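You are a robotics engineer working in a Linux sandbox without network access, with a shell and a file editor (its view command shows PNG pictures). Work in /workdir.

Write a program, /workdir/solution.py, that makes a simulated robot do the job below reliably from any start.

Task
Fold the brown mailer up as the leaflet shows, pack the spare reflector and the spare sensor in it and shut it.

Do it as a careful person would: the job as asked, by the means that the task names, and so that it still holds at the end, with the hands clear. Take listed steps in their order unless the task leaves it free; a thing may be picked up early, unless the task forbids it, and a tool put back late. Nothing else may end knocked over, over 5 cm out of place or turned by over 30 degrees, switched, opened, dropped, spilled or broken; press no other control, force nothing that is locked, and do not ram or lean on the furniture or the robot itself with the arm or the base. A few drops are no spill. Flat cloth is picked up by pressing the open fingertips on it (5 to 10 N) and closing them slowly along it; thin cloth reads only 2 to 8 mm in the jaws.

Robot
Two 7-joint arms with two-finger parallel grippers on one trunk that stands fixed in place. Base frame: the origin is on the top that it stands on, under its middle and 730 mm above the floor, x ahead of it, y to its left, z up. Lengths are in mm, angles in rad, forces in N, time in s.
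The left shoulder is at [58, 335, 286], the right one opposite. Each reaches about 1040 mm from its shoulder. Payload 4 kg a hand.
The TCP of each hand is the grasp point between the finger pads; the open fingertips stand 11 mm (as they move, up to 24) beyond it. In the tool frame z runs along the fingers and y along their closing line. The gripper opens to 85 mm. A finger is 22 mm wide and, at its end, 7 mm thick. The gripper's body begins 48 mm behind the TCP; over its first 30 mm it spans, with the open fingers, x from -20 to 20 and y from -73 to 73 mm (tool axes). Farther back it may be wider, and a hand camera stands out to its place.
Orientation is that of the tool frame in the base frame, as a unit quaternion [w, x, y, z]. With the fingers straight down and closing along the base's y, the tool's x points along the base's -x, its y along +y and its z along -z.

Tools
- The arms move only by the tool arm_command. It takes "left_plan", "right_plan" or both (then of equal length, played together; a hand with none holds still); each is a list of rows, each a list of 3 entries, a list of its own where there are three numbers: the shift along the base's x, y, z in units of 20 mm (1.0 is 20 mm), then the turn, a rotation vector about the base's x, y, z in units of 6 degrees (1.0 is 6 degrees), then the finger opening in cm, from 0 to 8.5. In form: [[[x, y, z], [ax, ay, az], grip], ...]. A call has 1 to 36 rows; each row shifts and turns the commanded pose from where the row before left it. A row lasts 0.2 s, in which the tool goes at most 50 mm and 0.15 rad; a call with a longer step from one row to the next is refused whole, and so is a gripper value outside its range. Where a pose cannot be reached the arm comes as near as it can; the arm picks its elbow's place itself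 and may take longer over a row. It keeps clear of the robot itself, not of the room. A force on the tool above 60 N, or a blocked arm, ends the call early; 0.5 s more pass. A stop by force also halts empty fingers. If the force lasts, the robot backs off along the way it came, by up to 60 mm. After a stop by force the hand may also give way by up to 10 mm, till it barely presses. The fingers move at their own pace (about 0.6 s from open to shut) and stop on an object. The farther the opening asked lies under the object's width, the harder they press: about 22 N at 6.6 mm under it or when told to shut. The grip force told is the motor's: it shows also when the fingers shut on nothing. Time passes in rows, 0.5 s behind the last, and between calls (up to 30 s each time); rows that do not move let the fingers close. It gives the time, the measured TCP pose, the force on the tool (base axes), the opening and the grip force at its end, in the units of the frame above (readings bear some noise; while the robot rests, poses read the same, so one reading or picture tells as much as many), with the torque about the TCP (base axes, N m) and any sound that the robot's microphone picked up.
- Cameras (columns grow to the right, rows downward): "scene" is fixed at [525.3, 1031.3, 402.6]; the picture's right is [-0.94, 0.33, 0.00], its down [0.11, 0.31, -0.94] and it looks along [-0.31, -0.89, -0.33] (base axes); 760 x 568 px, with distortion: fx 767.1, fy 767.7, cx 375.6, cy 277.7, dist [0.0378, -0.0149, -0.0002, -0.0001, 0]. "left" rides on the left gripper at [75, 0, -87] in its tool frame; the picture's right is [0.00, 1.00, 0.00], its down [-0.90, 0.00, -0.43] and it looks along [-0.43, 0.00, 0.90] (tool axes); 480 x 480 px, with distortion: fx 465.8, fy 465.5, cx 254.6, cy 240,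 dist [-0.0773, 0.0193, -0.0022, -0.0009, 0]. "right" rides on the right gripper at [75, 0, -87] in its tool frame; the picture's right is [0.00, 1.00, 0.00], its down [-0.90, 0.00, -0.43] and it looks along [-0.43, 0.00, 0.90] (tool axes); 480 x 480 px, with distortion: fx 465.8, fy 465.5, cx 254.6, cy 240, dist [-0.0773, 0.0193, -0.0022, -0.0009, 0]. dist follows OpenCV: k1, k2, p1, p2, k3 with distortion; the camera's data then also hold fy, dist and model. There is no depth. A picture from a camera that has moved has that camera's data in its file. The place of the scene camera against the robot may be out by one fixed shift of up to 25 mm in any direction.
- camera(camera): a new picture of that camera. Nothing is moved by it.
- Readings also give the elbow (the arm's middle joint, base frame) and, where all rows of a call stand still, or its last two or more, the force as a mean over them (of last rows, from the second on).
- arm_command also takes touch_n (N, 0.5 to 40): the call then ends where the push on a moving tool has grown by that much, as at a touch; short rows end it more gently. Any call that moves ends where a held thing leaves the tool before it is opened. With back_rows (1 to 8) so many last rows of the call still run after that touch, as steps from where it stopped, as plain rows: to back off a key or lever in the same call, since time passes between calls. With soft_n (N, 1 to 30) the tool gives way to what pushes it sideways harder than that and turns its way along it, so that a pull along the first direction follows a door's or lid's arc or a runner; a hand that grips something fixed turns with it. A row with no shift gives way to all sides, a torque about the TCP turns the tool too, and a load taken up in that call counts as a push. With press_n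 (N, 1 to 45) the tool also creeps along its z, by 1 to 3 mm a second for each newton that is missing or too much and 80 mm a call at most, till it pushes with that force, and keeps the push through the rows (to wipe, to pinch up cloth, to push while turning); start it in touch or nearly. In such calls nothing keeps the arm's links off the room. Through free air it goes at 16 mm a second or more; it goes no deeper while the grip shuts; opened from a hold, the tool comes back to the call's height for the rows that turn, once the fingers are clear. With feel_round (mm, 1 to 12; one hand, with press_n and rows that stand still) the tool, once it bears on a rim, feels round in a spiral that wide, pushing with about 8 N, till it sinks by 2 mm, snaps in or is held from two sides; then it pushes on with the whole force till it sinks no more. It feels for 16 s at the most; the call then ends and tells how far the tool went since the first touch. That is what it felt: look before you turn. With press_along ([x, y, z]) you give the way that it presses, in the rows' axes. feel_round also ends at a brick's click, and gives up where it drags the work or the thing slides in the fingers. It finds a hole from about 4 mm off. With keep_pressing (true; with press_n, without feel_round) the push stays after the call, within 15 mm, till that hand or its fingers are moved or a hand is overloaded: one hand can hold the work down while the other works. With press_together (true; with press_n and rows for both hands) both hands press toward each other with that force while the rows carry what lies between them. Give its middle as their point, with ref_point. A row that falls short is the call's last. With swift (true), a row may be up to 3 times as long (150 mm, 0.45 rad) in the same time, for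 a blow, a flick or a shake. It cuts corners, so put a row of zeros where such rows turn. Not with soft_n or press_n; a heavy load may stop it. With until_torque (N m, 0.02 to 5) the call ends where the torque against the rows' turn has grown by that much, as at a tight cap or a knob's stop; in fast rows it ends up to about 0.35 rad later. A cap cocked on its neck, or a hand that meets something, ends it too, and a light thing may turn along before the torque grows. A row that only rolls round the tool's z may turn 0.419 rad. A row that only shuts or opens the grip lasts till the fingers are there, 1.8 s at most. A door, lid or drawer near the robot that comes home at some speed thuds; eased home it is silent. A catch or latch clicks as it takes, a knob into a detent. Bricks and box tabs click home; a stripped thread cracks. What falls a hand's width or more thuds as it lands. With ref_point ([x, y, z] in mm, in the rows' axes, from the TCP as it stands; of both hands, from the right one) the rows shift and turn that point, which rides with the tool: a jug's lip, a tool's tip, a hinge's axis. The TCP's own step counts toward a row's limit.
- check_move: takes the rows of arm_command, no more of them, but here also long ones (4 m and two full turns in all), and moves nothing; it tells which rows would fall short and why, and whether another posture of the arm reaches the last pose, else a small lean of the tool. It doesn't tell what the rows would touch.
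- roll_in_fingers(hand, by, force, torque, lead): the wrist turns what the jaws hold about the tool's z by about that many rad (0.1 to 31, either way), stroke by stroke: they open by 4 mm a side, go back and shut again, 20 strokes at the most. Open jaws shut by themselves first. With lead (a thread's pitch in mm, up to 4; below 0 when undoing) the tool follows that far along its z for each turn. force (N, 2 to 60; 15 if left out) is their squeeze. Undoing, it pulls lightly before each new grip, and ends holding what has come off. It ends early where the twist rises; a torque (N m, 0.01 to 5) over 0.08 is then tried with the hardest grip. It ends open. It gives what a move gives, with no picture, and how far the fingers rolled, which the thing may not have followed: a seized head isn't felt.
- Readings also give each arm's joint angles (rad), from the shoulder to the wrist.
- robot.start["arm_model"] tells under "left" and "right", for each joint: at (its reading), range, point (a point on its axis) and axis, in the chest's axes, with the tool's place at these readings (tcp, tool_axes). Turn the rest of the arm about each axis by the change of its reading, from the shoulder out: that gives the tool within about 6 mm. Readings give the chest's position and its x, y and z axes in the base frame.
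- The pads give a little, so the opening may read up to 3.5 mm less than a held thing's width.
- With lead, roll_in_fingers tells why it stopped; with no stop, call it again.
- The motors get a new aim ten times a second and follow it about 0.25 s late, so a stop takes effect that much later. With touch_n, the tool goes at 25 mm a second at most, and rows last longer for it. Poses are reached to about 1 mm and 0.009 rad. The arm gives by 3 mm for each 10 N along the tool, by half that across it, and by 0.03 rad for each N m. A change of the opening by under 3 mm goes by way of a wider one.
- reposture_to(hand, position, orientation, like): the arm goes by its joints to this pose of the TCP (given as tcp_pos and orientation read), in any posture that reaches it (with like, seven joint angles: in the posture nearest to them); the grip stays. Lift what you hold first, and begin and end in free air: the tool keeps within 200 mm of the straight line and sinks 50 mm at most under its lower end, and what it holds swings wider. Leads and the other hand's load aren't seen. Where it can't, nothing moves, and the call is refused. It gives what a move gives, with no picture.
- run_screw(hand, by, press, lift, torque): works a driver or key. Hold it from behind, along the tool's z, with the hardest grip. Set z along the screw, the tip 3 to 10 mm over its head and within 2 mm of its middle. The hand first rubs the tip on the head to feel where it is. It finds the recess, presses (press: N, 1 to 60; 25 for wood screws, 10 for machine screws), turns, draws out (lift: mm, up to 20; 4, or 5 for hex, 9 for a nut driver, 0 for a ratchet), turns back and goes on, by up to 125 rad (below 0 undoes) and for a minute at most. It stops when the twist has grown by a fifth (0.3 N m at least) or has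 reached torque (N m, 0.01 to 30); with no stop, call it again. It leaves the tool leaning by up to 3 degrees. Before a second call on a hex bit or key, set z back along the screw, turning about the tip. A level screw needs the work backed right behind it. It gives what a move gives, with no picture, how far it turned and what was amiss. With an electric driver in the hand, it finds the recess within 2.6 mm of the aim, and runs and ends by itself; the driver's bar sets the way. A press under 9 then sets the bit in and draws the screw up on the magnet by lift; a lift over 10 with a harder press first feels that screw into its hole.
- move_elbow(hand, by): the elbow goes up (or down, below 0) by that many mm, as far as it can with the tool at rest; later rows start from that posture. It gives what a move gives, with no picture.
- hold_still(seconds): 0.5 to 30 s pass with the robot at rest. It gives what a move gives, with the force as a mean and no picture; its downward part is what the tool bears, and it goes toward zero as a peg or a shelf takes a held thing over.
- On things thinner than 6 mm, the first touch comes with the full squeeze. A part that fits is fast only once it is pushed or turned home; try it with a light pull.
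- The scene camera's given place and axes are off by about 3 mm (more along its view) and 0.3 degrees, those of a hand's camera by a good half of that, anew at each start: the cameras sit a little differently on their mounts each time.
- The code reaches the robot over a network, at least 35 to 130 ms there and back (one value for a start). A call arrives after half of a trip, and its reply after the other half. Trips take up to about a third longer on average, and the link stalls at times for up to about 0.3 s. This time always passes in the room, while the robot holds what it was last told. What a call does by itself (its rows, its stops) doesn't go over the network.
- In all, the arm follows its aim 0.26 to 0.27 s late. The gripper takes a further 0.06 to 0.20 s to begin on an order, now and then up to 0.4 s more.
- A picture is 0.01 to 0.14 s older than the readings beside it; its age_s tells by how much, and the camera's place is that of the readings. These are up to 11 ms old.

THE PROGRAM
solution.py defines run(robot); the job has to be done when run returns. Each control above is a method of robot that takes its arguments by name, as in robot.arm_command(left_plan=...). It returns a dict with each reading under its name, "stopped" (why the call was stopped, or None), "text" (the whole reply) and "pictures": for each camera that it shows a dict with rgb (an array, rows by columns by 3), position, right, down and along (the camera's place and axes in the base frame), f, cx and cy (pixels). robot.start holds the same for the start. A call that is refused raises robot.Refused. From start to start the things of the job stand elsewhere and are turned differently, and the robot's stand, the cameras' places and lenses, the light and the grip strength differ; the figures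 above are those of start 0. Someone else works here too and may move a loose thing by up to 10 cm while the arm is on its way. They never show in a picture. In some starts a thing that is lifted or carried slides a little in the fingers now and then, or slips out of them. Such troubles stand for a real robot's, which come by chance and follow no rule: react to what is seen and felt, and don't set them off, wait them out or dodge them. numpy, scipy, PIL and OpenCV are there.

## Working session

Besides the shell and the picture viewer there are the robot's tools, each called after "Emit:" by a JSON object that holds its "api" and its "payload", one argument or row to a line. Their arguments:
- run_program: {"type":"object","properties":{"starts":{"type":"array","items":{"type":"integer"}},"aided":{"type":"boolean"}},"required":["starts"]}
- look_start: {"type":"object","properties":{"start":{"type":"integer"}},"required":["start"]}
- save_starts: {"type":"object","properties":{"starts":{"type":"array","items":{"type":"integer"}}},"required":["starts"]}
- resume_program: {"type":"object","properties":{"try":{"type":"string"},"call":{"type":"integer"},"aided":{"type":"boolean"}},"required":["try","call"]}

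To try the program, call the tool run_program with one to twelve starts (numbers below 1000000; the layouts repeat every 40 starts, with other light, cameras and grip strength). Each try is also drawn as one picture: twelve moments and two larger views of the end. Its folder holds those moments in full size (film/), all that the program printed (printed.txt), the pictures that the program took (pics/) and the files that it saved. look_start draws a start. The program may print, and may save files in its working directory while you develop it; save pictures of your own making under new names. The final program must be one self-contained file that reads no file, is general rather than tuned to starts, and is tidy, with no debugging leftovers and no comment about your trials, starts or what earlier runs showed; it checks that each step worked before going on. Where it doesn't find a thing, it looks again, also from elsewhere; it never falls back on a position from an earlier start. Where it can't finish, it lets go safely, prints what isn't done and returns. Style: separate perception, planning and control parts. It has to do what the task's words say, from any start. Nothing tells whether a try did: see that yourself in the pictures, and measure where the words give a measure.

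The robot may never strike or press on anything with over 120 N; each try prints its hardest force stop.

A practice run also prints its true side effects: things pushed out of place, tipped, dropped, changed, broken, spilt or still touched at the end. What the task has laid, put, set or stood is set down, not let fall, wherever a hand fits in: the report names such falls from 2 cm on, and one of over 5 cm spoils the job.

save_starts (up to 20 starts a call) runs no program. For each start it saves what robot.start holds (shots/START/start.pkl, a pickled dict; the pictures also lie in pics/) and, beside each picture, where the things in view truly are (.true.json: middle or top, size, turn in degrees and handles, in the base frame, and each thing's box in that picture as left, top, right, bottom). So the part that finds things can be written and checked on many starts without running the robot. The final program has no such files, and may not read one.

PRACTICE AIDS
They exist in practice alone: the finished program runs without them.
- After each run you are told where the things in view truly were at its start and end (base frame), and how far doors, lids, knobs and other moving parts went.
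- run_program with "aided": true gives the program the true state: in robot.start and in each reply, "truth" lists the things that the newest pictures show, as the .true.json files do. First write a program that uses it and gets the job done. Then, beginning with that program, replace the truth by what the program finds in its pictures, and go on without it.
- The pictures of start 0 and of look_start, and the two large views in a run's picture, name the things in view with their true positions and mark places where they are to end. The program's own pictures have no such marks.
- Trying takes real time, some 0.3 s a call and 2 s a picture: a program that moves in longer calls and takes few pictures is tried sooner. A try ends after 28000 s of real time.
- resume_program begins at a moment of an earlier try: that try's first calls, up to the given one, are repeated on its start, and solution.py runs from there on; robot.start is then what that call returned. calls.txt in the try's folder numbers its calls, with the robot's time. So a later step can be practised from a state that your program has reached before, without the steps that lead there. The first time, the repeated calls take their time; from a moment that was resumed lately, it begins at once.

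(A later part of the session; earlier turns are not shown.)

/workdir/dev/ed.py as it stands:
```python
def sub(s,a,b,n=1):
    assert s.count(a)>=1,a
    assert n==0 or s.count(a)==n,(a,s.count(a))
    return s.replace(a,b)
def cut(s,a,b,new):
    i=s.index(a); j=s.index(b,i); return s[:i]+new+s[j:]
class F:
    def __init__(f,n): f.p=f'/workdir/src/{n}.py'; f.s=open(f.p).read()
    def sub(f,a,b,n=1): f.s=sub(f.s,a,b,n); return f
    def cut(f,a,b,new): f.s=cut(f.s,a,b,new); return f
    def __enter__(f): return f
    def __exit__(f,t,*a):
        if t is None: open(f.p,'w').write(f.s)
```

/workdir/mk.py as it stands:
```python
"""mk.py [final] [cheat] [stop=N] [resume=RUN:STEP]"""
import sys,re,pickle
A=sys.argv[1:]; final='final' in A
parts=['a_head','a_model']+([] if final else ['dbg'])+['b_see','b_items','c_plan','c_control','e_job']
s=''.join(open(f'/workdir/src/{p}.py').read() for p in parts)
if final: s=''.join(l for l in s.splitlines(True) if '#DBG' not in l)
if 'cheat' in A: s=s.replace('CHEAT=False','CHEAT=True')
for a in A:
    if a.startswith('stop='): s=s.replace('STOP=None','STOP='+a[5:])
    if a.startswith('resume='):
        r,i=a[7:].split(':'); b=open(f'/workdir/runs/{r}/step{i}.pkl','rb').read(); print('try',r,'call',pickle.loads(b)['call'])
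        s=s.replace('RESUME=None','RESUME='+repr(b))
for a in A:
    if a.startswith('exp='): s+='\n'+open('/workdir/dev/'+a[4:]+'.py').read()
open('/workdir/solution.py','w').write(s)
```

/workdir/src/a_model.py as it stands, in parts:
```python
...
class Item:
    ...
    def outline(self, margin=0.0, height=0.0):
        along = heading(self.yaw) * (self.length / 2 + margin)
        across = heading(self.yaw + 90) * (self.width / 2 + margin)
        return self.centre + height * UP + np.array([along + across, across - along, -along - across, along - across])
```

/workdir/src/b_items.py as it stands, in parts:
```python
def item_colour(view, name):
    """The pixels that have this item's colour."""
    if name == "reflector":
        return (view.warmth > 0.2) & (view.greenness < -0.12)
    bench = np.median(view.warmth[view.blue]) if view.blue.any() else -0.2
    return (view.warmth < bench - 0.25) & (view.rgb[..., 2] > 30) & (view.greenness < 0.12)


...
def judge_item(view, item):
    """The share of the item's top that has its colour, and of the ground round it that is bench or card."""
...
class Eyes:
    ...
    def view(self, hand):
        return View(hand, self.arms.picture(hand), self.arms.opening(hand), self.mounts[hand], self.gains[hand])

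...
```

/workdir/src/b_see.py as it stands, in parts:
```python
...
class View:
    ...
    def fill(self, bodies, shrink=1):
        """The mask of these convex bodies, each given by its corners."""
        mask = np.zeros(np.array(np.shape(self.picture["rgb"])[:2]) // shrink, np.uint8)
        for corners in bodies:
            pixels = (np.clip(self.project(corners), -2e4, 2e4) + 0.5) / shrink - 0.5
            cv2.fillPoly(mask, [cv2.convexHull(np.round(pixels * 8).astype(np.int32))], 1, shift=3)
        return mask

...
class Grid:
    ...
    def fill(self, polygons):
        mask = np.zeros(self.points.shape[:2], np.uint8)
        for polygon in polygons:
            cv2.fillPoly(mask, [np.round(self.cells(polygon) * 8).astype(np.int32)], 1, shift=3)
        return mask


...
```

View /workdir/pics/a.png

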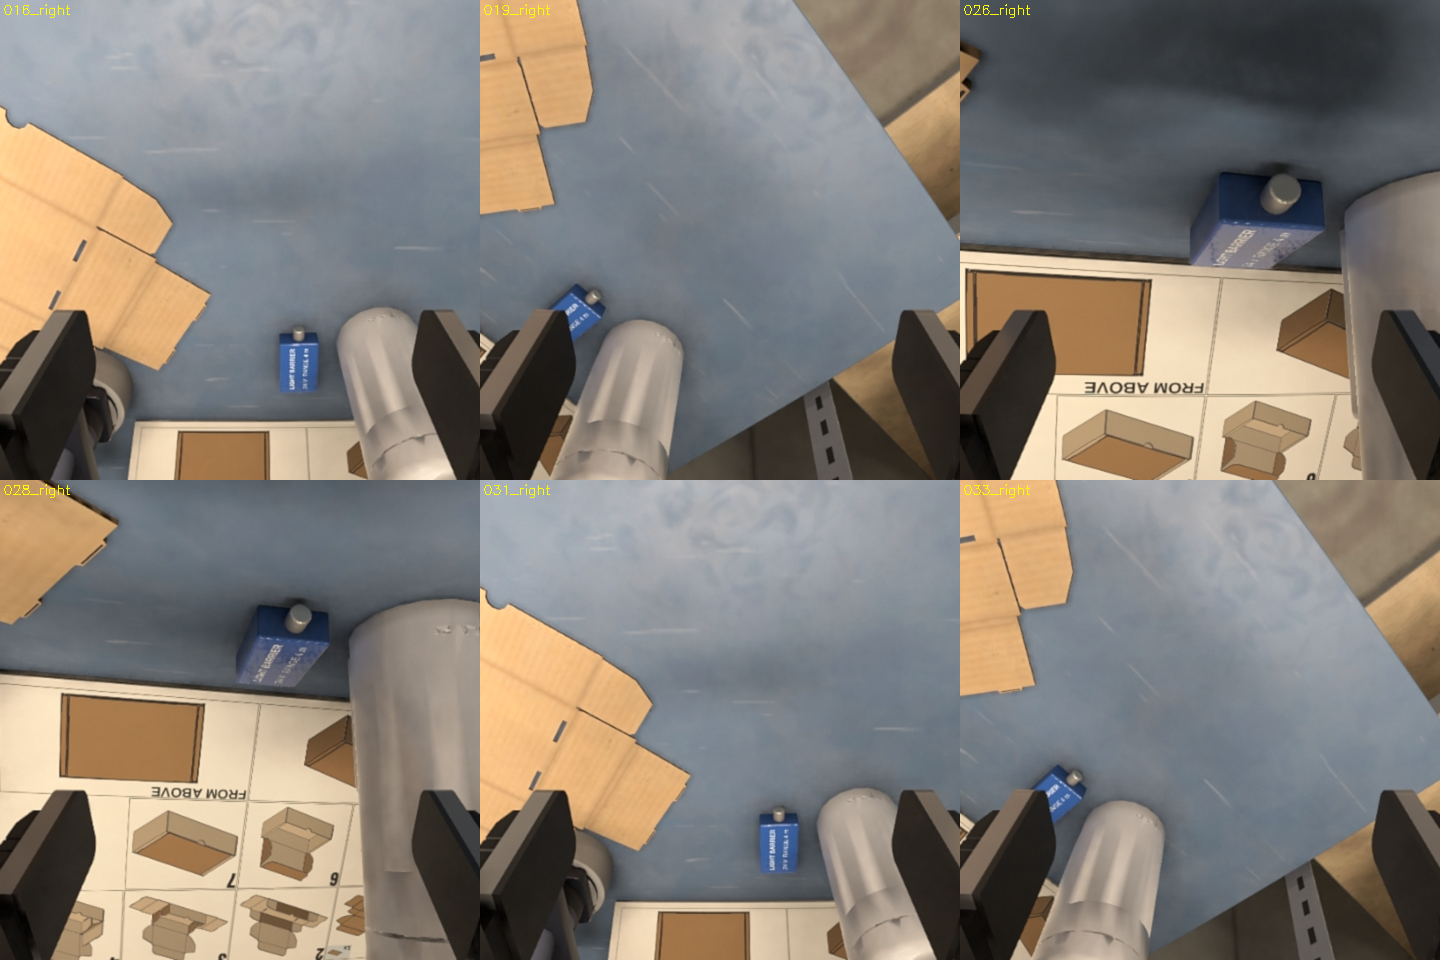

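```bash
cd /workdir && python3 - <<'E'
import sys; sys.path.insert(0,'dev')
from ed import F
with F('b_items') as f:
    f.cut("def judge_item","def search_item",'''def judge_item(view, item):
    """The share of the item that has its colour, and of the ground round it that is bench or card."""
    body, inner, outer = (view.fill([np.vstack([item.outline(margin, z) for z in (0, item.height)])]) > 0
                          for margin in (-3, 5, 20))
    colour, ring = item_colour(view, item.name), outer & ~inner
    ground = (view.blue | view.card) & ~colour
    return colour[body].sum() / max(body.sum(), 1), ground[ring].sum() / max(ring.sum(), 1)


''')
E
python3 mk.py cheat; sed -n 120,300p src/b_see.py
```

```text
    for number, (*_, outline) in enumerate(PANELS.values()):
        for a, b in zip(outline, np.roll(outline, -1, 0)):
            for point in np.linspace(a, b, int(np.linalg.norm(b - a) // 7) + 2)[1:-1]:
                u, v, _ = abs(point)
                tab_or_notch = (u > 238 and 20 < v < 50) or (u < 14 and v > 120)
                if number and not tab_or_notch:
                    outward = np.cross(unit(b - a), UP)
                    edges.append((number, point + 0.3 * outward, outward))
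    return tuple(map(np.array, zip(*edges)))


EDGE_PANEL, EDGE_POINT, EDGE_OUTWARD = blank_edges()


def place_points(mailer, panels, points):
    rotations, shifts = map(np.array, zip(*mailer.placements().values()))
    return np.einsum("nij,nj->ni", rotations[panels], points) + shifts[panels]


def render(view, mailer):
    """A coarse picture of the mailer, in which each flat stretch of card has its own number."""
    labels, nearest = np.zeros(view.area_evidence.shape, np.uint8), np.full(view.area_evidence.shape, np.inf)
    numbers = {}
    for name, corners in mailer.slabs().items():
        parent = PANELS[name][0]
        numbers[name] = numbers[parent] if parent and abs(mailer[name]) < 50 else len(numbers) + 1
        rows, columns = np.nonzero(view.fill([corners], COARSE))
        normal, depths = corners[len(corners) // 2] - corners[0], (corners - view.position) @ view.axes[:, 2]
        slant = view.rays(COARSE * (rows + 0.5), COARSE * (columns + 0.5)) @ normal
        depth = (corners.mean(0) - view.position) @ normal / np.where(slant == 0, 1e-9, slant)
        depth = np.clip(depth, depths.min(), depths.max())
        ahead = depth < nearest[rows, columns]
        labels[rows[ahead], columns[ahead]], nearest[rows[ahead], columns[ahead]] = numbers[name], depth[ahead]
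    return labels


def match_edges(view, mailer, reach):
    """Where the picture shows the mailer's silhouette, within reach mm of where it is expected."""
    middle = place_points(mailer, EDGE_PANEL, EDGE_POINT)
    normal = place_points(mailer, EDGE_PANEL, EDGE_POINT + UP) - middle
    sight = view.position - middle
    distance = np.linalg.norm(sight, axis=1)
    facing = (sight * normal).sum(1) / distance
    local = EDGE_POINT + np.sign(facing)[:, None] * UP * CARD / 2
    pixels = view.project(place_points(mailer, EDGE_PANEL, local))
    along = view.project(place_points(mailer, EDGE_PANEL, local + np.cross(UP, EDGE_OUTWARD))) - pixels
    outward = view.project(place_points(mailer, EDGE_PANEL, local + EDGE_OUTWARD)) - pixels
    across = along[:, ::-1] * (1, -1) / (np.linalg.norm(along, axis=1, keepdims=True) + 1e-9)
    across *= np.sign((across * outward).sum(1, keepdims=True))
    scale = view.picture["f"] / distance
    longest = np.ceil(min(2 * reach, 18)) + 5
    steps = np.arange(-longest, longest + 0.1, 0.5)
    lines = pixels[:, None] + steps[:, None] * across[:, None]
    tan = view.sample(view.tan, lines, np.nan)
    card = view.sample(view.card, lines)
    drop = np.zeros_like(tan)
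    drop[:, 6:-2] = (tan[:, 4:-4] - tan[:, 8:]) / np.maximum(tan[:, :-8], 15) * (card[:, :-8] > 0.9)
    drop = np.nan_to_num(drop)
    offset = abs(steps) / np.maximum(reach * scale, 2.5)[:, None]
    peak = np.clip((drop * (offset < 1) * (1 - 0.4 * offset ** 2)).argmax(1), 1, len(steps) - 2)
    before, top, after = (drop[np.arange(len(peak)), peak + k] for k in (-1, 0, 1))
    found = steps[peak] + 0.25 * (before - after) / np.minimum(before - 2 * top + after, -1e-6)
    beyond = pixels[:, None] + (scale[:, None] * (3, 6))[..., None] * across[:, None]
    good = (top > 0.25) & (top >= before) & (top >= after) & (abs(facing) > 0.1)
    good &= view.sample(view.fill(mailer.slabs().values()), beyond).max(1) < 0.5
    return EDGE_PANEL[good], local[good], (pixels + found[:, None] * across)[good], across[good] / scale[good, None]


def refine_mailer(views, mailer, spread, reaches=(8, 5, 3, 2), mounts=None):
    """Fits the values named in spread to the edges seen; with mounts, also the cameras' mounts."""
    names, cameras = list(spread), list(mounts or ())
    prior = np.concatenate([[mailer[name] for name in names]] + [np.zeros(6) for _ in cameras])
    sigma = np.concatenate([list(spread.values())] + [MOUNT_ERROR for _ in cameras])
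    values = np.concatenate([prior[:len(names)]] + [mounts[camera] for camera in cameras])

    def apply(values):
        for camera, mount in zip(cameras, values[len(names):].reshape(-1, 6)):
            mounts[camera] = mount
            for view in views:
                if view.camera == camera:
                    view.set_mount(mount)
        return mailer.changed(dict(zip(names, values)))

    def errors(values, matches):
        fitted = apply(values)
        return np.concatenate([((view.project(place_points(fitted, panels, local)) - target) * across).sum(1)
                               for view, (panels, local, target, across) in zip(views, matches)])

    for reach in reaches:
        matches = [match_edges(view, apply(values), reach) for view in views]
        error = errors(values, matches)
        slopes = np.column_stack([(errors(values + 0.01 * step, matches) - error) / 0.01
                                  for step in np.eye(len(values))])
        change = np.zeros(len(values))
        for width in reach * vec(1, 0.6, 0.4, 0.3, 0.3):
            weight = 0.3 / (1 + ((error + slopes @ change) / width) ** 2) ** 2
            certainty = slopes.T @ (slopes * weight[:, None]) + np.diag(sigma ** -2.0)
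            change = np.linalg.solve(certainty, (prior - values) / sigma ** 2 - slopes.T @ (weight * error))
        values = values + change
    return apply(values)


def agreement(views, mailer, lines):
    """How well the mailer's silhouette, and if asked the lines between its panels, fit the views."""
    score = 0.0
    for view in views:
        pixel = COARSE * np.linalg.norm(view.position - mailer.origin) / view.picture["f"]
        labels = render(view, mailer) if lines else view.fill(mailer.slabs().values(), COARSE)
        score += view.area_evidence[labels > 0].sum() * pixel ** 2 / 60
        if lines:
            score += view.line_evidence[cv2.morphologyEx(labels, cv2.MORPH_GRADIENT, np.ones((3, 3))) > 0].sum() * pixel / 8
    return score


def mismatch(views, mailer):
    """The share of the mailer's silhouette that shows bare bench, or that card beside it would add."""
    wrong = total = 0
    for view in views:
        shape = view.fill(mailer.slabs().values())
        core, rim, near = (cv2.erode(shape, np.ones((5, 5))), cv2.dilate(shape, np.ones((5, 5))),
                           cv2.dilate(shape, np.ones((41, 41))))
        core &= 1 - view.fill([mailer.inside()])
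        wrong += view.blue[core > 0].sum() + view.card[near > rim].sum()
        total += view.card[shape > 0].sum()
    return (wrong + 1) / (total + 1)


def track_mailer(views, mailer, doubts=(), shift=0):
    """The mailer as the views show it. The folds named in doubts may be far from what was expected;
    shift is how far it may have slid beyond a few mm."""
    def scan(name, candidates, lines):
        scores = [agreement(views, mailer.changed({name: value}), lines) - abs(value - expected[name]) / 30
                  for value in candidates]
        return mailer.changed({name: candidates[np.argmax(scores)]})

    expected = mailer
    for reach in (shift, shift / 2, shift / 4, shift / 8) if shift else ():
        for name, size in (("x", 1), ("y", 1), ("yaw", 0.4)):
            mailer = scan(name, mailer[name] + size * np.linspace(-reach, reach, 21), False)
    for lines in (False, True):
        for name in doubts:
            lowest = LOWEST_FOLD.get(name if isinstance(name, str) else name[0], 0)
            mailer = scan(name, np.append(np.arange(lowest, 100, 3), expected[name]), lines)
        spread = {name: 3 for name in list(PANELS)[1:] if mailer[name] > 3 or name in doubts}
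        mailer = refine_mailer(views, mailer, {"x": 6, "y": 6, "yaw": 2, **spread}, (4, 3, 2) if lines else (10, 6, 4))
    return mailer


def card_gain(views, mailer):
    """The channel gains that give the card in these views its known tint."""
    pixels = np.concatenate([view.rgb[(view.fill(mailer.outlines().values()) > 0) & view.card] for view in views])
    pixels = pixels[pixels[:, 0] <= max(245, np.percentile(pixels[:, 0], 10))] if len(pixels) else pixels
    if len(pixels) < 2000:
        return np.ones(3)
    gain = CARD_TINT / np.median(pixels, 0)
    return gain / gain.mean()


def bench_map(views, mailer):
    """The cells that show as the mailer's bench with nothing standing on it."""
    blank = BENCH.fill(mailer.outlines().values())
    seen = (sum(view.on_plane(view.blue, BENCH, 0) for view in views) > 0.5) | (blank > 0)
    seen = cv2.morphologyEx(seen.astype(np.uint8), cv2.MORPH_CLOSE, np.ones((3, 3)))
    _, parts = cv2.connectedComponents(cv2.morphologyEx(seen, cv2.MORPH_OPEN, np.ones((5, 5))))
    return parts == np.bincount(parts[blank > 0]).argmax()
```

Emit:
{"api": "run_program", "payload": {
  "starts": [14,0,1,17,23,38],
  "aided": true
}}

```text
start 14: the program ran to its end; ended at 671 s after 268 calls; force stops 0; side effects: none; picture: runs/045_start14/film.png
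truly, at the start (base frame, mm): brown mailer middle [279.0, 33.0, 2.0], turned 102.0 degrees; spare reflector middle [207.0, 354.0, 9.0], turned 82.0 degrees; brown mailer inside top [275.0, 32.0, 3.0], turned 102.0 degrees; spare sensor middle [159.0, -261.0, 11.0], turned 146.0 degrees; brown mailer left front ear middle [401.0, -79.0, 2.0], turned to -0.0 degrees (shut 90.0, open 0.0); brown mailer right front ear middle [346.0, 185.0, 2.0], turned to -0.0 degrees (shut 90.0, open 0.0); brown mailer left wall top middle [315.0, -138.0, 2.0], turned to 0.0 degrees (shut 90.0, open 0.0); brown mailer left outer wall middle [307.0, -104.0, 2.0], turned to 0.0 degrees (shut 90.0, open 0.0); brown mailer left inner wall middle [321.0, -172.0, 2.0], turned to 0.0 degrees (shut 90.0, open 0.0); brown mailer front wall middle [375.0, 53.0, 2.0], turned to 0.0 degrees (shut 90.0, open 0.0); brown mailer right outer wall middle [251.0, 170.0, 2.0], turned to 0.0 degrees (shut 90.0, open 0.0); brown mailer right wall top middle [244.0, 204.0, 2.0], turned to 0.0 degrees (shut 90.0, open 0.0); brown mailer right inner wall middle [237.0, 238.0, 2.0], turned to 0.0 degrees (shut 90.0, open 0.0); brown mailer left back ear middle [212.0, -118.0, 2.0], turned to 0.0 degrees (shut 90.0, open 0.0); brown mailer right back ear middle [157.0, 146.0, 2.0], turned to 0.0 degrees (shut 90.0, open 0.0); brown mailer back wall middle [183.0, 13.0, 2.0], turned to -0.0 degrees (shut 90.0, open 0.0)
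truly, at the end (base frame, mm): brown mailer middle [279.0, 9.0, 2.0], turned 90.0 degrees; brown mailer right wall top middle [279.0, 115.0, 65.0], turned to 86.8 degrees (shut 90.0, open 0.0); brown mailer left wall top middle [278.0, -96.0, 65.0], turned to 82.4 degrees (shut 90.0, open 0.0); brown mailer right front ear middle [318.0, 114.0, 34.0], turned to 89.6 degrees (shut 90.0, open 0.0); brown mailer left front ear middle [317.0, -96.0, 34.0], turned to 89.6 degrees (shut 90.0, open 0.0); brown mailer right outer wall middle [279.0, 118.0, 33.0], turned to 89.5 degrees (shut 90.0, open 0.0); brown mailer right lid wing middle [275.0, 107.0, 39.0], turned to 89.0 degrees (shut 90.0, open 0.0); brown mailer right inner wall middle [279.0, 111.0, 34.0], turned to 92.6 degrees (shut 90.0, open 0.0); brown mailer left outer wall middle [278.0, -99.0, 33.0], turned to 89.6 degrees (shut 90.0, open 0.0); brown mailer left lid wing middle [274.0, -88.0, 39.0], turned to 89.0 degrees (shut 90.0, open 0.0); brown mailer left inner wall middle [278.0, -92.0, 34.0], turned to 96.9 degrees (shut 90.0, open 0.0); brown mailer lid middle [274.0, 9.0, 62.0], turned to 95.3 degrees (shut 90.0, open 0.0); brown mailer front wall middle [347.0, 9.0, 33.0], turned to 86.4 degrees (shut 90.0, open 0.0); brown mailer tuck flap middle [340.0, 9.0, 32.0], turned to 83.7 degrees (shut 90.0, open 0.0); brown mailer back wall middle [211.0, 10.0, 33.0], turned to 86.7 degrees (shut 90.0, open 0.0)
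truly, parts that move: brown mailer left front ear turns from 90 (shut) to 0 (open) degrees: -0 at the start, -78.8 to 170 on the way, 89.6 at the end; brown mailer right front ear turns from 90 (shut) to 0 (open) degrees: -0 at the start, -78.8 to 168.5 on the way, 89.6 at the end; brown mailer left wall top turns from 90 (shut) to 0 (open) degrees: 0 at the start, 0 to 88.8 on the way, 82.4 at the end; brown mailer left outer wall turns from 90 (shut) to 0 (open) degrees: 0 at the start, -0.1 to 90.4 on the way, 89.6 at the end; brown mailer left inner wall turns from 90 (shut) to 0 (open) degrees: 0 at the start, 0 to 110.8 on the way, 96.9 at the end; brown mailer front wall turns from 90 (shut) to 0 (open) degrees: 0 at the start, 0 to 162.1 on the way, 86.4 at the end; brown mailer right outer wall turns from 90 (shut) to 0 (open) degrees: 0 at the start, -0.1 to 90.4 on the way, 89.5 at the end; brown mailer right wall top turns from 90 (shut) to 0 (open) degrees: 0 at the start, 0 to 95.9 on the way, 86.8 at the end
fold front wall: the front wall did not rise
fold front wall: the front wall did not rise
pack: the reflector does not lie well inside
Done: the mailer is folded, packed and shut.

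start 0: the program ran to its end; ended at 221 s after 84 calls; force stops 0; side effects: none; picture: runs/045_start0/film.png
truly, at the start (base frame, mm): brown mailer middle [258.0, 75.0, 2.0], turned 58.0 degrees; spare reflector middle [244.0, 467.0, 9.0], turned -116.0 degrees; brown mailer inside top [254.0, 77.0, 3.0], turned 58.0 degrees; spare sensor middle [95.0, -134.0, 11.0], turned -32.0 degrees; brown mailer front wall middle [340.0, 22.0, 2.0], turned to 0.0 degrees (shut 90.0, open 0.0); brown mailer right front ear middle [412.0, 137.0, 2.0], turned to -0.0 degrees (shut 90.0, open 0.0); brown mailer right outer wall middle [333.0, 193.0, 2.0], turned to 0.0 degrees (shut 90.0, open 0.0); brown mailer left front ear middle [267.0, -91.0, 2.0], turned to -0.0 degrees (shut 90.0, open 0.0); brown mailer right wall top middle [352.0, 222.0, 2.0], turned to 0.0 degrees (shut 90.0, open 0.0); brown mailer left outer wall middle [183.0, -43.0, 2.0], turned to 0.0 degrees (shut 90.0, open 0.0); brown mailer right inner wall middle [370.0, 251.0, 2.0], turned to 0.0 degrees (shut 90.0, open 0.0); brown mailer back wall middle [175.0, 128.0, 2.0], turned to -0.0 degrees (shut 90.0, open 0.0); brown mailer left wall top middle [164.0, -73.0, 2.0], turned to 0.0 degrees (shut 90.0, open 0.0); brown mailer right back ear middle [249.0, 240.0, 2.0], turned to 0.0 degrees (shut 90.0, open 0.0); brown mailer left inner wall middle [145.0, -102.0, 2.0], turned to 0.0 degrees (shut 90.0, open 0.0); brown mailer left back ear middle [104.0, 13.0, 2.0], turned to 0.0 degrees (shut 90.0, open 0.0)
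truly, at the end (base frame, mm): brown mailer middle [251.0, 85.0, 2.0], turned 63.0 degrees; spare reflector middle [244.0, 467.0, 9.0], turned -116.0 degrees; brown mailer inside top [247.0, 87.0, 3.0], turned 63.0 degrees; spare sensor middle [316.0, 351.0, 11.0], turned -1.0 degrees; brown mailer back wall middle [164.0, 130.0, 2.0], turned to 0.0 degrees (shut 90.0, open 0.0); brown mailer left outer wall middle [186.0, -39.0, 2.0], turned to 0.0 degrees (shut 90.0, open 0.0); brown mailer left back ear middle [103.0, 10.0, 2.0], turned to 0.0 degrees (shut 90.0, open 0.0); brown mailer front wall middle [338.0, 40.0, 2.0], turned to 0.0 degrees (shut 90.0, open 0.0); brown mailer left wall top middle [170.0, -70.0, 2.0], turned to -0.1 degrees (shut 90.0, open 0.0); brown mailer right front ear middle [399.0, 160.0, 2.0], turned to 0.1 degrees (shut 90.0, open 0.0); brown mailer left front ear middle [274.0, -79.0, 2.0], turned to 0.0 degrees (shut 90.0, open 0.0); brown mailer lid middle [78.0, 175.0, 2.0], turned to -0.0 degrees (shut 90.0, open 0.0); brown mailer left inner wall middle [154.0, -101.0, 2.0], turned to 0.1 degrees (shut 90.0, open 0.0); brown mailer right outer wall middle [315.0, 209.0, 2.0], turned to 0.0 degrees (shut 90.0, open 0.0); brown mailer right wall top middle [331.0, 240.0, 2.0], turned to -0.0 degrees (shut 90.0, open 0.0); brown mailer left lid wing middle [21.0, 68.0, 2.0], turned to 0.0 degrees (shut 90.0, open 0.0)
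truly, parts that move: brown mailer front wall turns from 90 (shut) to 0 (open) degrees: 0 at the start, 0 to 0 on the way, 0 at the end; brown mailer right front ear turns from 90 (shut) to 0 (open) degrees: -0 at the start, -0 to 0.1 on the way, 0.1 at the end; brown mailer right outer wall turns from 90 (shut) to 0 (open) degrees: 0 at the start, 0 to 0.1 on the way, 0 at the end; brown mailer left front ear turns from 90 (shut) to 0 (open) degrees: -0 at the start, -0 to -0 on the way, 0 at the end; brown mailer right wall top turns from 90 (shut) to 0 (open) degrees: 0 at the start, 0 to 0 on the way, -0 at the end; brown mailer left outer wall turns from 90 (shut) to 0 (open) degrees: 0 at the start, 0 to 0.1 on the way, 0 at the end; brown mailer right inner wall turns from 90 (shut) to 0 (open) degrees: 0 at the start, 0 to 0 on the way, -0 at the end; brown mailer back wall turns from 90 (shut) to 0 (open) degrees: -0 at the start, -0 to -0 on the way, 0 at the end
clear away: the sensor slipped out of the fingers
fold front wall: the front wall did not rise
fold front wall: the front wall did not rise
fold front wall: the front wall did not rise
Not done: the front wall, and all that comes after it.

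start 1: the program ran to its end; ended at 182 s after 67 calls; force stops 0; side effects: none; picture: runs/045_start1/film.png
truly, at the start (base frame, mm): brown mailer middle [258.0, -129.0, 2.0], turned 106.0 degrees; spare reflector middle [48.0, 200.0, 9.0], turned -154.0 degrees; brown mailer inside top [254.0, -130.0, 3.0], turned 106.0 degrees; spare sensor middle [272.0, -446.0, 11.0], turned -43.0 degrees; brown mailer front wall middle [352.0, -103.0, 2.0], turned to 0.0 degrees (shut 90.0, open 0.0); brown mailer right front ear middle [315.0, 27.0, 2.0], turned to -0.0 degrees (shut 90.0, open 0.0); brown mailer left front ear middle [388.0, -233.0, 2.0], turned to -0.0 degrees (shut 90.0, open 0.0); brown mailer left inner wall middle [314.0, -330.0, 2.0], turned to 0.0 degrees (shut 90.0, open 0.0); brown mailer left wall top middle [305.0, -297.0, 2.0], turned to 0.0 degrees (shut 90.0, open 0.0); dustpan middle [420.0, -950.0, 399.0], turned -90.0 degrees; brown mailer left outer wall middle [296.0, -264.0, 2.0], turned to 0.0 degrees (shut 90.0, open 0.0); lid middle [280.0, -860.0, 22.0], turned -90.0 degrees; brown mailer right outer wall middle [220.0, 6.0, 2.0], turned to 0.0 degrees (shut 90.0, open 0.0)
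truly, at the end (base frame, mm): brown mailer middle [252.0, -135.0, 2.0], turned 103.0 degrees; spare reflector middle [264.0, 321.0, 9.0], turned -5.0 degrees; brown mailer inside top [248.0, -136.0, 3.0], turned 103.0 degrees; spare sensor middle [272.0, -446.0, 11.0], turned -43.0 degrees; brown mailer back wall middle [156.0, -156.0, 2.0], turned to 0.0 degrees (shut 90.0, open 0.0); brown mailer right outer wall middle [221.0, 2.0, 2.0], turned to 0.0 degrees (shut 90.0, open 0.0); brown mailer right back ear middle [128.0, -25.0, 2.0], turned to 0.0 degrees (shut 90.0, open 0.0); brown mailer right wall top middle [214.0, 36.0, 2.0], turned to -0.0 degrees (shut 90.0, open 0.0); brown mailer front wall middle [347.0, -114.0, 2.0], turned to 0.0 degrees (shut 90.0, open 0.0); brown mailer left front ear middle [375.0, -246.0, 2.0], turned to 0.0 degrees (shut 90.0, open 0.0); brown mailer right front ear middle [317.0, 18.0, 2.0], turned to 0.0 degrees (shut 90.0, open 0.0); brown mailer lid middle [62.0, -177.0, 2.0], turned to 0.0 degrees (shut 90.0, open 0.0); brown mailer right inner wall middle [206.0, 69.0, 2.0], turned to -0.0 degrees (shut 90.0, open 0.0); brown mailer left outer wall middle [282.0, -272.0, 2.0], turned to 0.0 degrees (shut 90.0, open 0.0); brown mailer left wall top middle [290.0, -306.0, 2.0], turned to -0.0 degrees (shut 90.0, open 0.0); brown mailer right lid wing middle [34.0, -60.0, 2.0], turned to 0.0 degrees (shut 90.0, open 0.0)
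truly, parts that move: brown mailer front wall turns from 90 (shut) to 0 (open) degrees: 0 at the start, 0 to 0.1 on the way, 0 at the end; brown mailer right front ear turns from 90 (shut) to 0 (open) degrees: -0 at the start, -0 to -0 on the way, 0 at the end; brown mailer left front ear turns from 90 (shut) to 0 (open) degrees: -0 at the start, -0 to -0 on the way, 0 at the end; brown mailer left inner wall turns from 90 (shut) to 0 (open) degrees: 0 at the start, 0 to 0 on the way, -0 at the end; brown mailer left wall top turns from 90 (shut) to 0 (open) degrees: 0 at the start, 0 to 0 on the way, -0 at the end; brown mailer left outer wall turns from 90 (shut) to 0 (open) degrees: 0 at the start, 0 to 0 on the way, 0 at the end; brown mailer right outer wall turns from 90 (shut) to 0 (open) degrees: 0 at the start, 0 to 0 on the way, 0 at the end; brown mailer left back ear turns from 90 (shut) to 0 (open) degrees: 0 at the start, 0 to 0 on the way, 0 at the end
fold front wall: the front wall did not rise
fold front wall: the front wall did not rise
fold front wall: the front wall did not rise
Not done: the front wall, and all that comes after it.

start 17: the program ran to its end; ended at 100 s after 48 calls; force stops 0; side effects: none; picture: runs/045_start17/film.png
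truly, at the start (base frame, mm): brown mailer middle [240.0, 227.0, 2.0], turned 111.0 degrees; spare reflector middle [316.0, 578.0, 9.0], turned 54.0 degrees; brown mailer inside top [236.0, 226.0, 3.0], turned 111.0 degrees; spare sensor middle [75.0, -145.0, 11.0], turned 36.0 degrees; brown mailer left inner wall middle [316.0, 32.0, 2.0], turned to 0.0 degrees (shut 90.0, open 0.0); brown mailer left wall top middle [303.0, 64.0, 2.0], turned to 0.0 degrees (shut 90.0, open 0.0); brown mailer left outer wall middle [291.0, 96.0, 2.0], turned to 0.0 degrees (shut 90.0, open 0.0); brown mailer left front ear middle [379.0, 136.0, 2.0], turned to -0.0 degrees (shut 90.0, open 0.0); brown mailer left back ear middle [199.0, 66.0, 2.0], turned to 0.0 degrees (shut 90.0, open 0.0); rusty roller middle [185.0, 984.0, 28.0], turned 90.0 degrees; brown mailer front wall middle [331.0, 262.0, 2.0], turned to 0.0 degrees (shut 90.0, open 0.0); roller cradle middle [185.0, 1020.0, 10.0], turned 90.0 degrees; brown mailer left lid wing middle [101.0, 44.0, 2.0], turned to 0.0 degrees (shut 90.0, open 0.0); brown mailer back wall middle [149.0, 191.0, 2.0], turned to -0.0 degrees (shut 90.0, open 0.0); brown mailer lid middle [59.0, 157.0, 2.0], turned to -0.0 degrees (shut 90.0, open 0.0)
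truly, at the end (base frame, mm): brown mailer middle [239.0, 228.0, 2.0], turned 112.0 degrees; spare reflector middle [316.0, 578.0, 9.0], turned 54.0 degrees; brown mailer inside top [235.0, 226.0, 3.0], turned 112.0 degrees; spare sensor middle [271.0, -320.0, 11.0], turned 0.0 degrees; brown mailer left front ear middle [379.0, 139.0, 2.0], turned to 0.0 degrees (shut 90.0, open 0.0); brown mailer left outer wall middle [291.0, 98.0, 2.0], turned to 0.0 degrees (shut 90.0, open 0.0); brown mailer left wall top middle [304.0, 65.0, 2.0], turned to -0.0 degrees (shut 90.0, open 0.0); brown mailer left inner wall middle [317.0, 34.0, 2.0], turned to -0.0 degrees (shut 90.0, open 0.0); brown mailer right front ear middle [278.0, 389.0, 2.0], turned to 0.0 degrees (shut 90.0, open 0.0); brown mailer front wall middle [330.0, 264.0, 2.0], turned to -0.0 degrees (shut 90.0, open 0.0); brown mailer right outer wall middle [187.0, 358.0, 2.0], turned to 0.0 degrees (shut 90.0, open 0.0); brown mailer right wall top middle [174.0, 390.0, 2.0], turned to -0.0 degrees (shut 90.0, open 0.0); brown mailer right inner wall middle [161.0, 422.0, 2.0], turned to -0.0 degrees (shut 90.0, open 0.0); brown mailer left back ear middle [199.0, 67.0, 2.0], turned to 0.0 degrees (shut 90.0, open 0.0); brown mailer right back ear middle [99.0, 317.0, 2.0], turned to 0.0 degrees (shut 90.0, open 0.0); brown mailer back wall middle [148.0, 191.0, 2.0], turned to 0.0 degrees (shut 90.0, open 0.0)
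truly, parts that move: brown mailer left inner wall turns from 90 (shut) to 0 (open) degrees: 0 at the start, 0 to 0 on the way, -0 at the end; brown mailer left wall top turns from 90 (shut) to 0 (open) degrees: 0 at the start, 0 to 0 on the way, -0 at the end; brown mailer left outer wall turns from 90 (shut) to 0 (open) degrees: 0 at the start, 0 to 0 on the way, 0 at the end; brown mailer left front ear turns from 90 (shut) to 0 (open) degrees: -0 at the start, -0 to -0 on the way, 0 at the end; brown mailer left back ear turns from 90 (shut) to 0 (open) degrees: 0 at the start, 0 to 0 on the way, 0 at the end; brown mailer front wall turns from 90 (shut) to 0 (open) degrees: 0 at the start, 0 to 0 on the way, -0 at the end; brown mailer left lid wing turns from 90 (shut) to 0 (open) degrees: 0 at the start, 0 to 0 on the way, 0 at the end; brown mailer back wall turns from 90 (shut) to 0 (open) degrees: -0 at the start, -0 to -0 on the way, 0 at the end
fold front wall: the front wall did not rise
fold front wall: it found no way there; nothing moved
fold front wall: it found no way there; nothing moved
Not done: the front wall, and all that comes after it.

start 23: the program ran to its end; ended at 182 s after 74 calls; force stops 0; side effects: none; picture: runs/045_start23/film.png
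truly, at the start (base frame, mm): brown mailer middle [198.0, 89.0, 2.0], turned 58.0 degrees; spare reflector middle [164.0, 402.0, 9.0], turned 45.0 degrees; brown mailer inside top [195.0, 91.0, 3.0], turned 58.0 degrees; spare sensor middle [44.0, -241.0, 11.0], turned 2.0 degrees; brown mailer front wall middle [281.0, 37.0, 2.0], turned to 0.0 degrees (shut 90.0, open 0.0); brown mailer right front ear middle [352.0, 152.0, 2.0], turned to -0.0 degrees (shut 90.0, open 0.0); brown mailer right outer wall middle [273.0, 207.0, 2.0], turned to 0.0 degrees (shut 90.0, open 0.0); brown mailer right inner wall middle [309.0, 266.0, 2.0], turned to 0.0 degrees (shut 90.0, open 0.0); brown mailer right wall top middle [291.0, 237.0, 2.0], turned to 0.0 degrees (shut 90.0, open 0.0); brown mailer left front ear middle [209.0, -77.0, 2.0], turned to -0.0 degrees (shut 90.0, open 0.0); brown mailer left outer wall middle [124.0, -30.0, 2.0], turned to 0.0 degrees (shut 90.0, open 0.0); brown mailer right back ear middle [188.0, 254.0, 2.0], turned to 0.0 degrees (shut 90.0, open 0.0); brown mailer back wall middle [115.0, 141.0, 2.0], turned to -0.0 degrees (shut 90.0, open 0.0); brown mailer left wall top middle [106.0, -60.0, 2.0], turned to 0.0 degrees (shut 90.0, open 0.0); brown mailer left inner wall middle [87.0, -89.0, 2.0], turned to 0.0 degrees (shut 90.0, open 0.0)
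truly, at the end (base frame, mm): brown mailer middle [192.0, 96.0, 2.0], turned 62.0 degrees; spare reflector middle [164.0, 402.0, 9.0], turned 45.0 degrees; brown mailer inside top [189.0, 98.0, 3.0], turned 62.0 degrees; spare sensor middle [251.0, -318.0, 11.0], turned -6.0 degrees; brown mailer back wall middle [106.0, 143.0, 2.0], turned to 0.0 degrees (shut 90.0, open 0.0); brown mailer left outer wall middle [126.0, -27.0, 2.0], turned to 0.0 degrees (shut 90.0, open 0.0); brown mailer left back ear middle [43.0, 24.0, 2.0], turned to 0.0 degrees (shut 90.0, open 0.0); brown mailer front wall middle [279.0, 50.0, 2.0], turned to 0.0 degrees (shut 90.0, open 0.0); brown mailer left wall top middle [110.0, -58.0, 2.0], turned to -0.0 degrees (shut 90.0, open 0.0); brown mailer right front ear middle [342.0, 169.0, 2.0], turned to 0.0 degrees (shut 90.0, open 0.0); brown mailer left front ear middle [214.0, -68.0, 2.0], turned to 0.0 degrees (shut 90.0, open 0.0); brown mailer lid middle [21.0, 189.0, 2.0], turned to -0.0 degrees (shut 90.0, open 0.0); brown mailer left inner wall middle [93.0, -88.0, 2.0], turned to -0.0 degrees (shut 90.0, open 0.0); brown mailer right outer wall middle [259.0, 220.0, 2.0], turned to 0.1 degrees (shut 90.0, open 0.0); brown mailer right wall top middle [275.0, 250.0, 2.0], turned to -0.0 degrees (shut 90.0, open 0.0); brown mailer left lid wing middle [-37.0, 83.0, 2.0], turned to 0.0 degrees (shut 90.0, open 0.0)
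truly, parts that move: brown mailer front wall turns from 90 (shut) to 0 (open) degrees: 0 at the start, 0 to 0 on the way, 0 at the end; brown mailer right front ear turns from 90 (shut) to 0 (open) degrees: -0 at the start, -0 to -0 on the way, 0 at the end; brown mailer right outer wall turns from 90 (shut) to 0 (open) degrees: 0 at the start, 0 to 0.1 on the way, 0.1 at the end; brown mailer right inner wall turns from 90 (shut) to 0 (open) degrees: 0 at the start, 0 to 0 on the way, -0 at the end; brown mailer right wall top turns from 90 (shut) to 0 (open) degrees: 0 at the start, 0 to 0 on the way, -0 at the end; brown mailer left front ear turns from 90 (shut) to 0 (open) degrees: -0 at the start, -0 to -0 on the way, 0 at the end; brown mailer left outer wall turns from 90 (shut) to 0 (open) degrees: 0 at the start, 0 to 0 on the way, 0 at the end; brown mailer right back ear turns from 90 (shut) to 0 (open) degrees: 0 at the start, 0 to 0 on the way, 0 at the end
fold front wall: the front wall did not rise
fold front wall: the front wall did not rise
fold front wall: the front wall did not rise
Not done: the front wall, and all that comes after it.

start 38: the program ran to its end; ended at 548 s after 219 calls; force stops 0; side effects: none; picture: runs/045_start38/film.png
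truly, at the start (base frame, mm): brown mailer middle [156.0, -20.0, 2.0], turned 76.0 degrees; spare reflector middle [180.0, 308.0, 9.0], turned 159.0 degrees; brown mailer inside top [153.0, -19.0, 3.0], turned 76.0 degrees; spare sensor middle [262.0, -374.0, 11.0], turned 111.0 degrees; brown mailer right front ear middle [283.0, 87.0, 2.0], turned to -0.0 degrees (shut 90.0, open 0.0); brown mailer right inner wall middle [208.0, 183.0, 2.0], turned to 0.0 degrees (shut 90.0, open 0.0); brown mailer right wall top middle [199.0, 149.0, 2.0], turned to 0.0 degrees (shut 90.0, open 0.0); brown mailer right outer wall middle [191.0, 116.0, 2.0], turned to 0.0 degrees (shut 90.0, open 0.0); brown mailer front wall middle [251.0, -44.0, 2.0], turned to 0.0 degrees (shut 90.0, open 0.0); brown mailer left front ear middle [217.0, -175.0, 2.0], turned to -0.0 degrees (shut 90.0, open 0.0); brown mailer right back ear middle [96.0, 134.0, 2.0], turned to 0.0 degrees (shut 90.0, open 0.0)
truly, at the end (base frame, mm): brown mailer middle [291.0, 1.0, 2.0], turned 89.0 degrees; brown mailer right wall top middle [292.0, 106.0, 65.0], turned to 83.3 degrees (shut 90.0, open 0.0); brown mailer left wall top middle [290.0, -104.0, 65.0], turned to 82.9 degrees (shut 90.0, open 0.0); brown mailer left front ear middle [329.0, -104.0, 34.0], turned to 89.6 degrees (shut 90.0, open 0.0); brown mailer right front ear middle [331.0, 106.0, 34.0], turned to 89.6 degrees (shut 90.0, open 0.0); brown mailer right outer wall middle [292.0, 110.0, 33.0], turned to 89.6 degrees (shut 90.0, open 0.0); brown mailer left outer wall middle [290.0, -107.0, 33.0], turned to 89.6 degrees (shut 90.0, open 0.0); brown mailer right lid wing middle [288.0, 99.0, 39.0], turned to 89.0 degrees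 (shut 90.0, open 0.0); brown mailer left lid wing middle [286.0, -96.0, 39.0], turned to 89.0 degrees (shut 90.0, open 0.0); brown mailer right inner wall middle [292.0, 103.0, 34.0], turned to 96.0 degrees (shut 90.0, open 0.0); brown mailer left inner wall middle [290.0, -100.0, 34.0], turned to 96.4 degrees (shut 90.0, open 0.0); brown mailer lid middle [287.0, 1.0, 62.0], turned to 94.5 degrees (shut 90.0, open 0.0); brown mailer front wall middle [360.0, 0.0, 33.0], turned to 86.0 degrees (shut 90.0, open 0.0); brown mailer tuck flap middle [353.0, 1.0, 32.0], turned to 84.6 degrees (shut 90.0, open 0.0); brown mailer back wall middle [223.0, 2.0, 33.0], turned to 87.5 degrees (shut 90.0, open 0.0)
truly, parts that move: brown mailer right front ear turns from 90 (shut) to 0 (open) degrees: -0 at the start, -78.8 to 168.4 on the way, 89.6 at the end; brown mailer right inner wall turns from 90 (shut) to 0 (open) degrees: 0 at the start, 0 to 109.8 on the way, 96 at the end; brown mailer right wall top turns from 90 (shut) to 0 (open) degrees: 0 at the start, 0 to 93.7 on the way, 83.3 at the end; brown mailer right outer wall turns from 90 (shut) to 0 (open) degrees: 0 at the start, -0.1 to 90.4 on the way, 89.6 at the end; brown mailer front wall turns from 90 (shut) to 0 (open) degrees: 0 at the start, 0 to 161.9 on the way, 86 at the end; brown mailer left front ear turns from 90 (shut) to 0 (open) degrees: -0 at the start, -78.8 to 168.2 on the way, 89.6 at the end; brown mailer right back ear turns from 90 (shut) to 0 (open) degrees: 0 at the start, 0 to 172 on the way, 89.6 at the end; brown mailer left wall top turns from 90 (shut) to 0 (open) degrees: 0 at the start, 0 to 87.5 on the way, 82.9 at the end
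Done: the mailer is folded, packed and shut.
```

```bash
cd /workdir && for s in 0 1 17 23 14 38; do echo == $s; grep -n "handle\|raise_edge\|pin:\|FAILED" runs/045_start$s/log.txt | head -12 | cut -c1-170; done; echo; for s in 0 1 14 ; do echo == 041 $s; grep -n "handle\|raise_edge\|pin:" runs/041_start$s/log.txt | head -6 | cut -c1-170; done; grep -n -A14 "def raise_edge" keep/src_041/e_job.py
```

```text
== 0
25:FAILED clear_away the sensor slipped out of the fingers
42:handle 1 40 -90 0 (-40, 35, 3.0) (180, 0)
44:#42 pin:1100 r 208,61,23 g85 | 
45:#43 pin:1101 r 208,61,13 e-1,2,11 F-1,-5,22 g85 | 
47:#45 raise_edge:1318 l 401,32,29 g0 | 
48:#46 raise_edge:1320 l 372,50,62 g0 | x=255 y=78 
49:#47 raise_edge:1321 l 408,27,25 g0 | 
50:#48 raise_edge:1323 l 357,59,68 g0 | 
54:FAILED fold_front_wall the front wall did not rise
59:handle 1 40 -90 0 (-40, 35, 3.0) (180, 0)
61:#58 pin:1100 r 204,63,24 g85 | 
62:#59 pin:1101 r 204,64,13 e-2,3,11 F-2,-5,23 g86 | 
== 1
25:handle -1 -40 90 0 (40, 35, 3.0) (-180, 0)
27:#25 pin:1100 l 214,-99,22 g85 | 
28:#26 pin:1101 l 215,-100,13 e1,0,11 F-2,6,23 g86 | 
30:#28 raise_edge:1318 r 408,-129,30 g0 | 
31:#29 raise_edge:1320 r 375,-137,64 g0 | x=255 y=-131 yaw=104 
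32:#30 raise_edge:1321 r 416,-126,27 g0 | 
33:#31 raise_edge:1323 r 358,-142,69 g0 | 
37:FAILED fold_front_wall the front wall did not rise
42:handle -1 -40 90 0 (40, 35, 3.0) (-180, 0)
44:#41 pin:1100 l 211,-98,21 e0,3,-1 g85 | 
45:#42 pin:1101 l 211,-100,13 e0,1,11 F-2,7,25 g86 | 
47:#44 raise_edge:1318 r 405,-134,30 g0 | 
== 17
27:handle 1 40 -90 0 (-40, 35, 3.0) (180, 0)
29:#28 pin:1100 r 221,176,22 g85 | 
30:#29 pin:1101 r 220,176,13 e-2,1,11 F-1,-7,19 g86 | 
32:#31 raise_edge:1318 l 364,318,29 e4,2,-1 g0 | 
33:#32 raise_edge:1320 l 330,305,62 g0 | 
34:#33 raise_edge:1321 l 370,320,26 g0 | 
35:#34 raise_edge:1323 l 314,298,66 g0 | 
39:FAILED fold_front_wall the front wall did not rise
45:FAILED fold_front_wall it found no way there; nothing moved
50:FAILED fold_front_wall it found no way there; nothing moved
== 23
35:handle 1 40 90 0 (-40, 35, 3.0) (180, 0)
37:#32 pin:1100 r 148,72,22 g84 | 
38:#33 pin:1101 r 148,73,13 e1,0,11 F-2,-4,28 g86 | 
40:#35 raise_edge:1318 l 339,46,28 g0 | 
41:#36 raise_edge:1320 l 311,63,63 g0 | x=196 y=91 
42:#37 raise_edge:1321 l 348,39,26 g0 | 
43:#38 raise_edge:1323 l 296,72,68 g0 | 
47:FAILED fold_front_wall the front wall did not rise
52:handle 1 40 -90 0 (-40, 35, 3.0) (180, 0)
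54:#48 pin:1100 r 147,75,22 g85 | 
55:#49 pin:1101 r 148,75,13 e2,1,11 F-1,-6,28 g86 | 
57:#51 raise_edge:1318 l 338,49,28 e-3,-2,-1 g0 | 
== 14
13:handle 1 40 -90 0 (-40, 35, 3.0) (180, 0)
15:#13 pin:1100 r 254,-12,22 g85 | 
16:#14 pin:1101 r 254,-12,13 e1,1,11 F-4,-3,24 g85 | 
18:#16 raise_edge:1318 l 410,102,30 g0 | 
19:#17 raise_edge:1320 l 376,96,64 g0 | x=276 
20:#18 raise_edge:1321 l 418,104,26 g0 | 
21:#19 raise_edge:1323 l 359,92,66 g0 | 
25:FAILED fold_front_wall the front wall did not rise
30:handle 1 40 -90 0 (-40, 35, 3.0) (180, 0)
32:#29 pin:1100 r 252,-14,24 g85 | 
33:#30 pin:1101 r 252,-13,13 e2,0,11 F-6,-4,30 g86 | 
35:#32 raise_edge:1318 l 406,107,29 g0 | 
== 38
13:handle -1 -40 90 0 (40, 35, 3.0) (78, 0)
15:#12 pin:1100 l 134,30,23 g85 | 
16:#13 pin:1101 l 134,28,13 e0,0,11 F-2,5,32 g86 | 
18:#15 raise_edge:1318 r 288,-96,30 g0 | 
19:#16 raise_edge:1320 r 258,-88,65 e5,-4,2 F12,-6,6 g0 | x=154 F=41 
20:#17 raise_edge:1321 r 295,-96,25 g0 | F=16 
21:#18 raise_edge:1323 r 239,-81,69 F5,1,3 g0 | F=74 
29:#27 pin:1100 l 228,15,23 g85 | 
30:#28 pin:1101 l 228,15,15 e0,0,11 F-1,3,31 g86 | 
41:#39 pin:1100 r 222,-71,19 e0,-2,-3 g85 | 
42:#40 pin:1101 r 223,-69,13 e0,0,11 F-4,-5,35 g86 | 
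48:#46 raise_edge:1318 l 193,182,31 e3,2,0 g0 | 

== 041 0
46:handle 1 40 -90 10 (-40, 35, 3.0) (180, 0)
== 041 1
== 041 14
13:handle 1 40 -90 0 (-40, 35, 3.0) (180, 0)
15:#13 pin:1035 r 251,-14,21 g85 | 
16:#14 pin:1036 r 252,-13,13 e-1,0,11 F-6,-4,25 g86 | 
18:#16 raise_edge:1251 l 410,103,26 e-1,0,-3 g0 | 
19:#17 raise_edge:1253 l 376,95,67 e-1,0,3 g0 | 
20:#18 raise_edge:1254 l 419,102,28 g0 | 
269:    def raise_edge(self, hand, rotation, crease, length, bite=11, height=130):
270-        """Lifts a flat panel by its edge: first a little by friction, then from below to nearly upright."""
271-        def at(distance, z):
272-            return crease.beside(rotation, distance + 7, z)
273-
274-        self.arms.travel({hand: at(length + 7, 5)}, height)
275-        path = [at(length + beyond, -1.2) for beyond in (7, 1, -5, -bite, -bite)]
276-        self.follow(hand, path + [at(length * cos(angle) - bite, length * sin(angle) - 3) for angle in (15, 30, 42)], 20)
277-        self.follow(hand, [at(length + 3, 22), at(length + 16, 14), at(length + 16, 2)], 12)
278-        stations = ((10, 8, 12), (20, 8, 12), (32, 8, 14), (45, 6, 17), (57, 3, 20), (68, 0, 20), (80, 0, 20))
279-        self.follow(hand, [crease.prop(rotation, angle, length, *rest) for angle, *rest in stations], 12)
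280-
281-    def ease_back(self, hand, rotation, crease, length):
282-        self.follow(hand, [crease.prop(rotation, angle, length + 3) for angle in (68, 55, 40, 20)], 12)
283-
```

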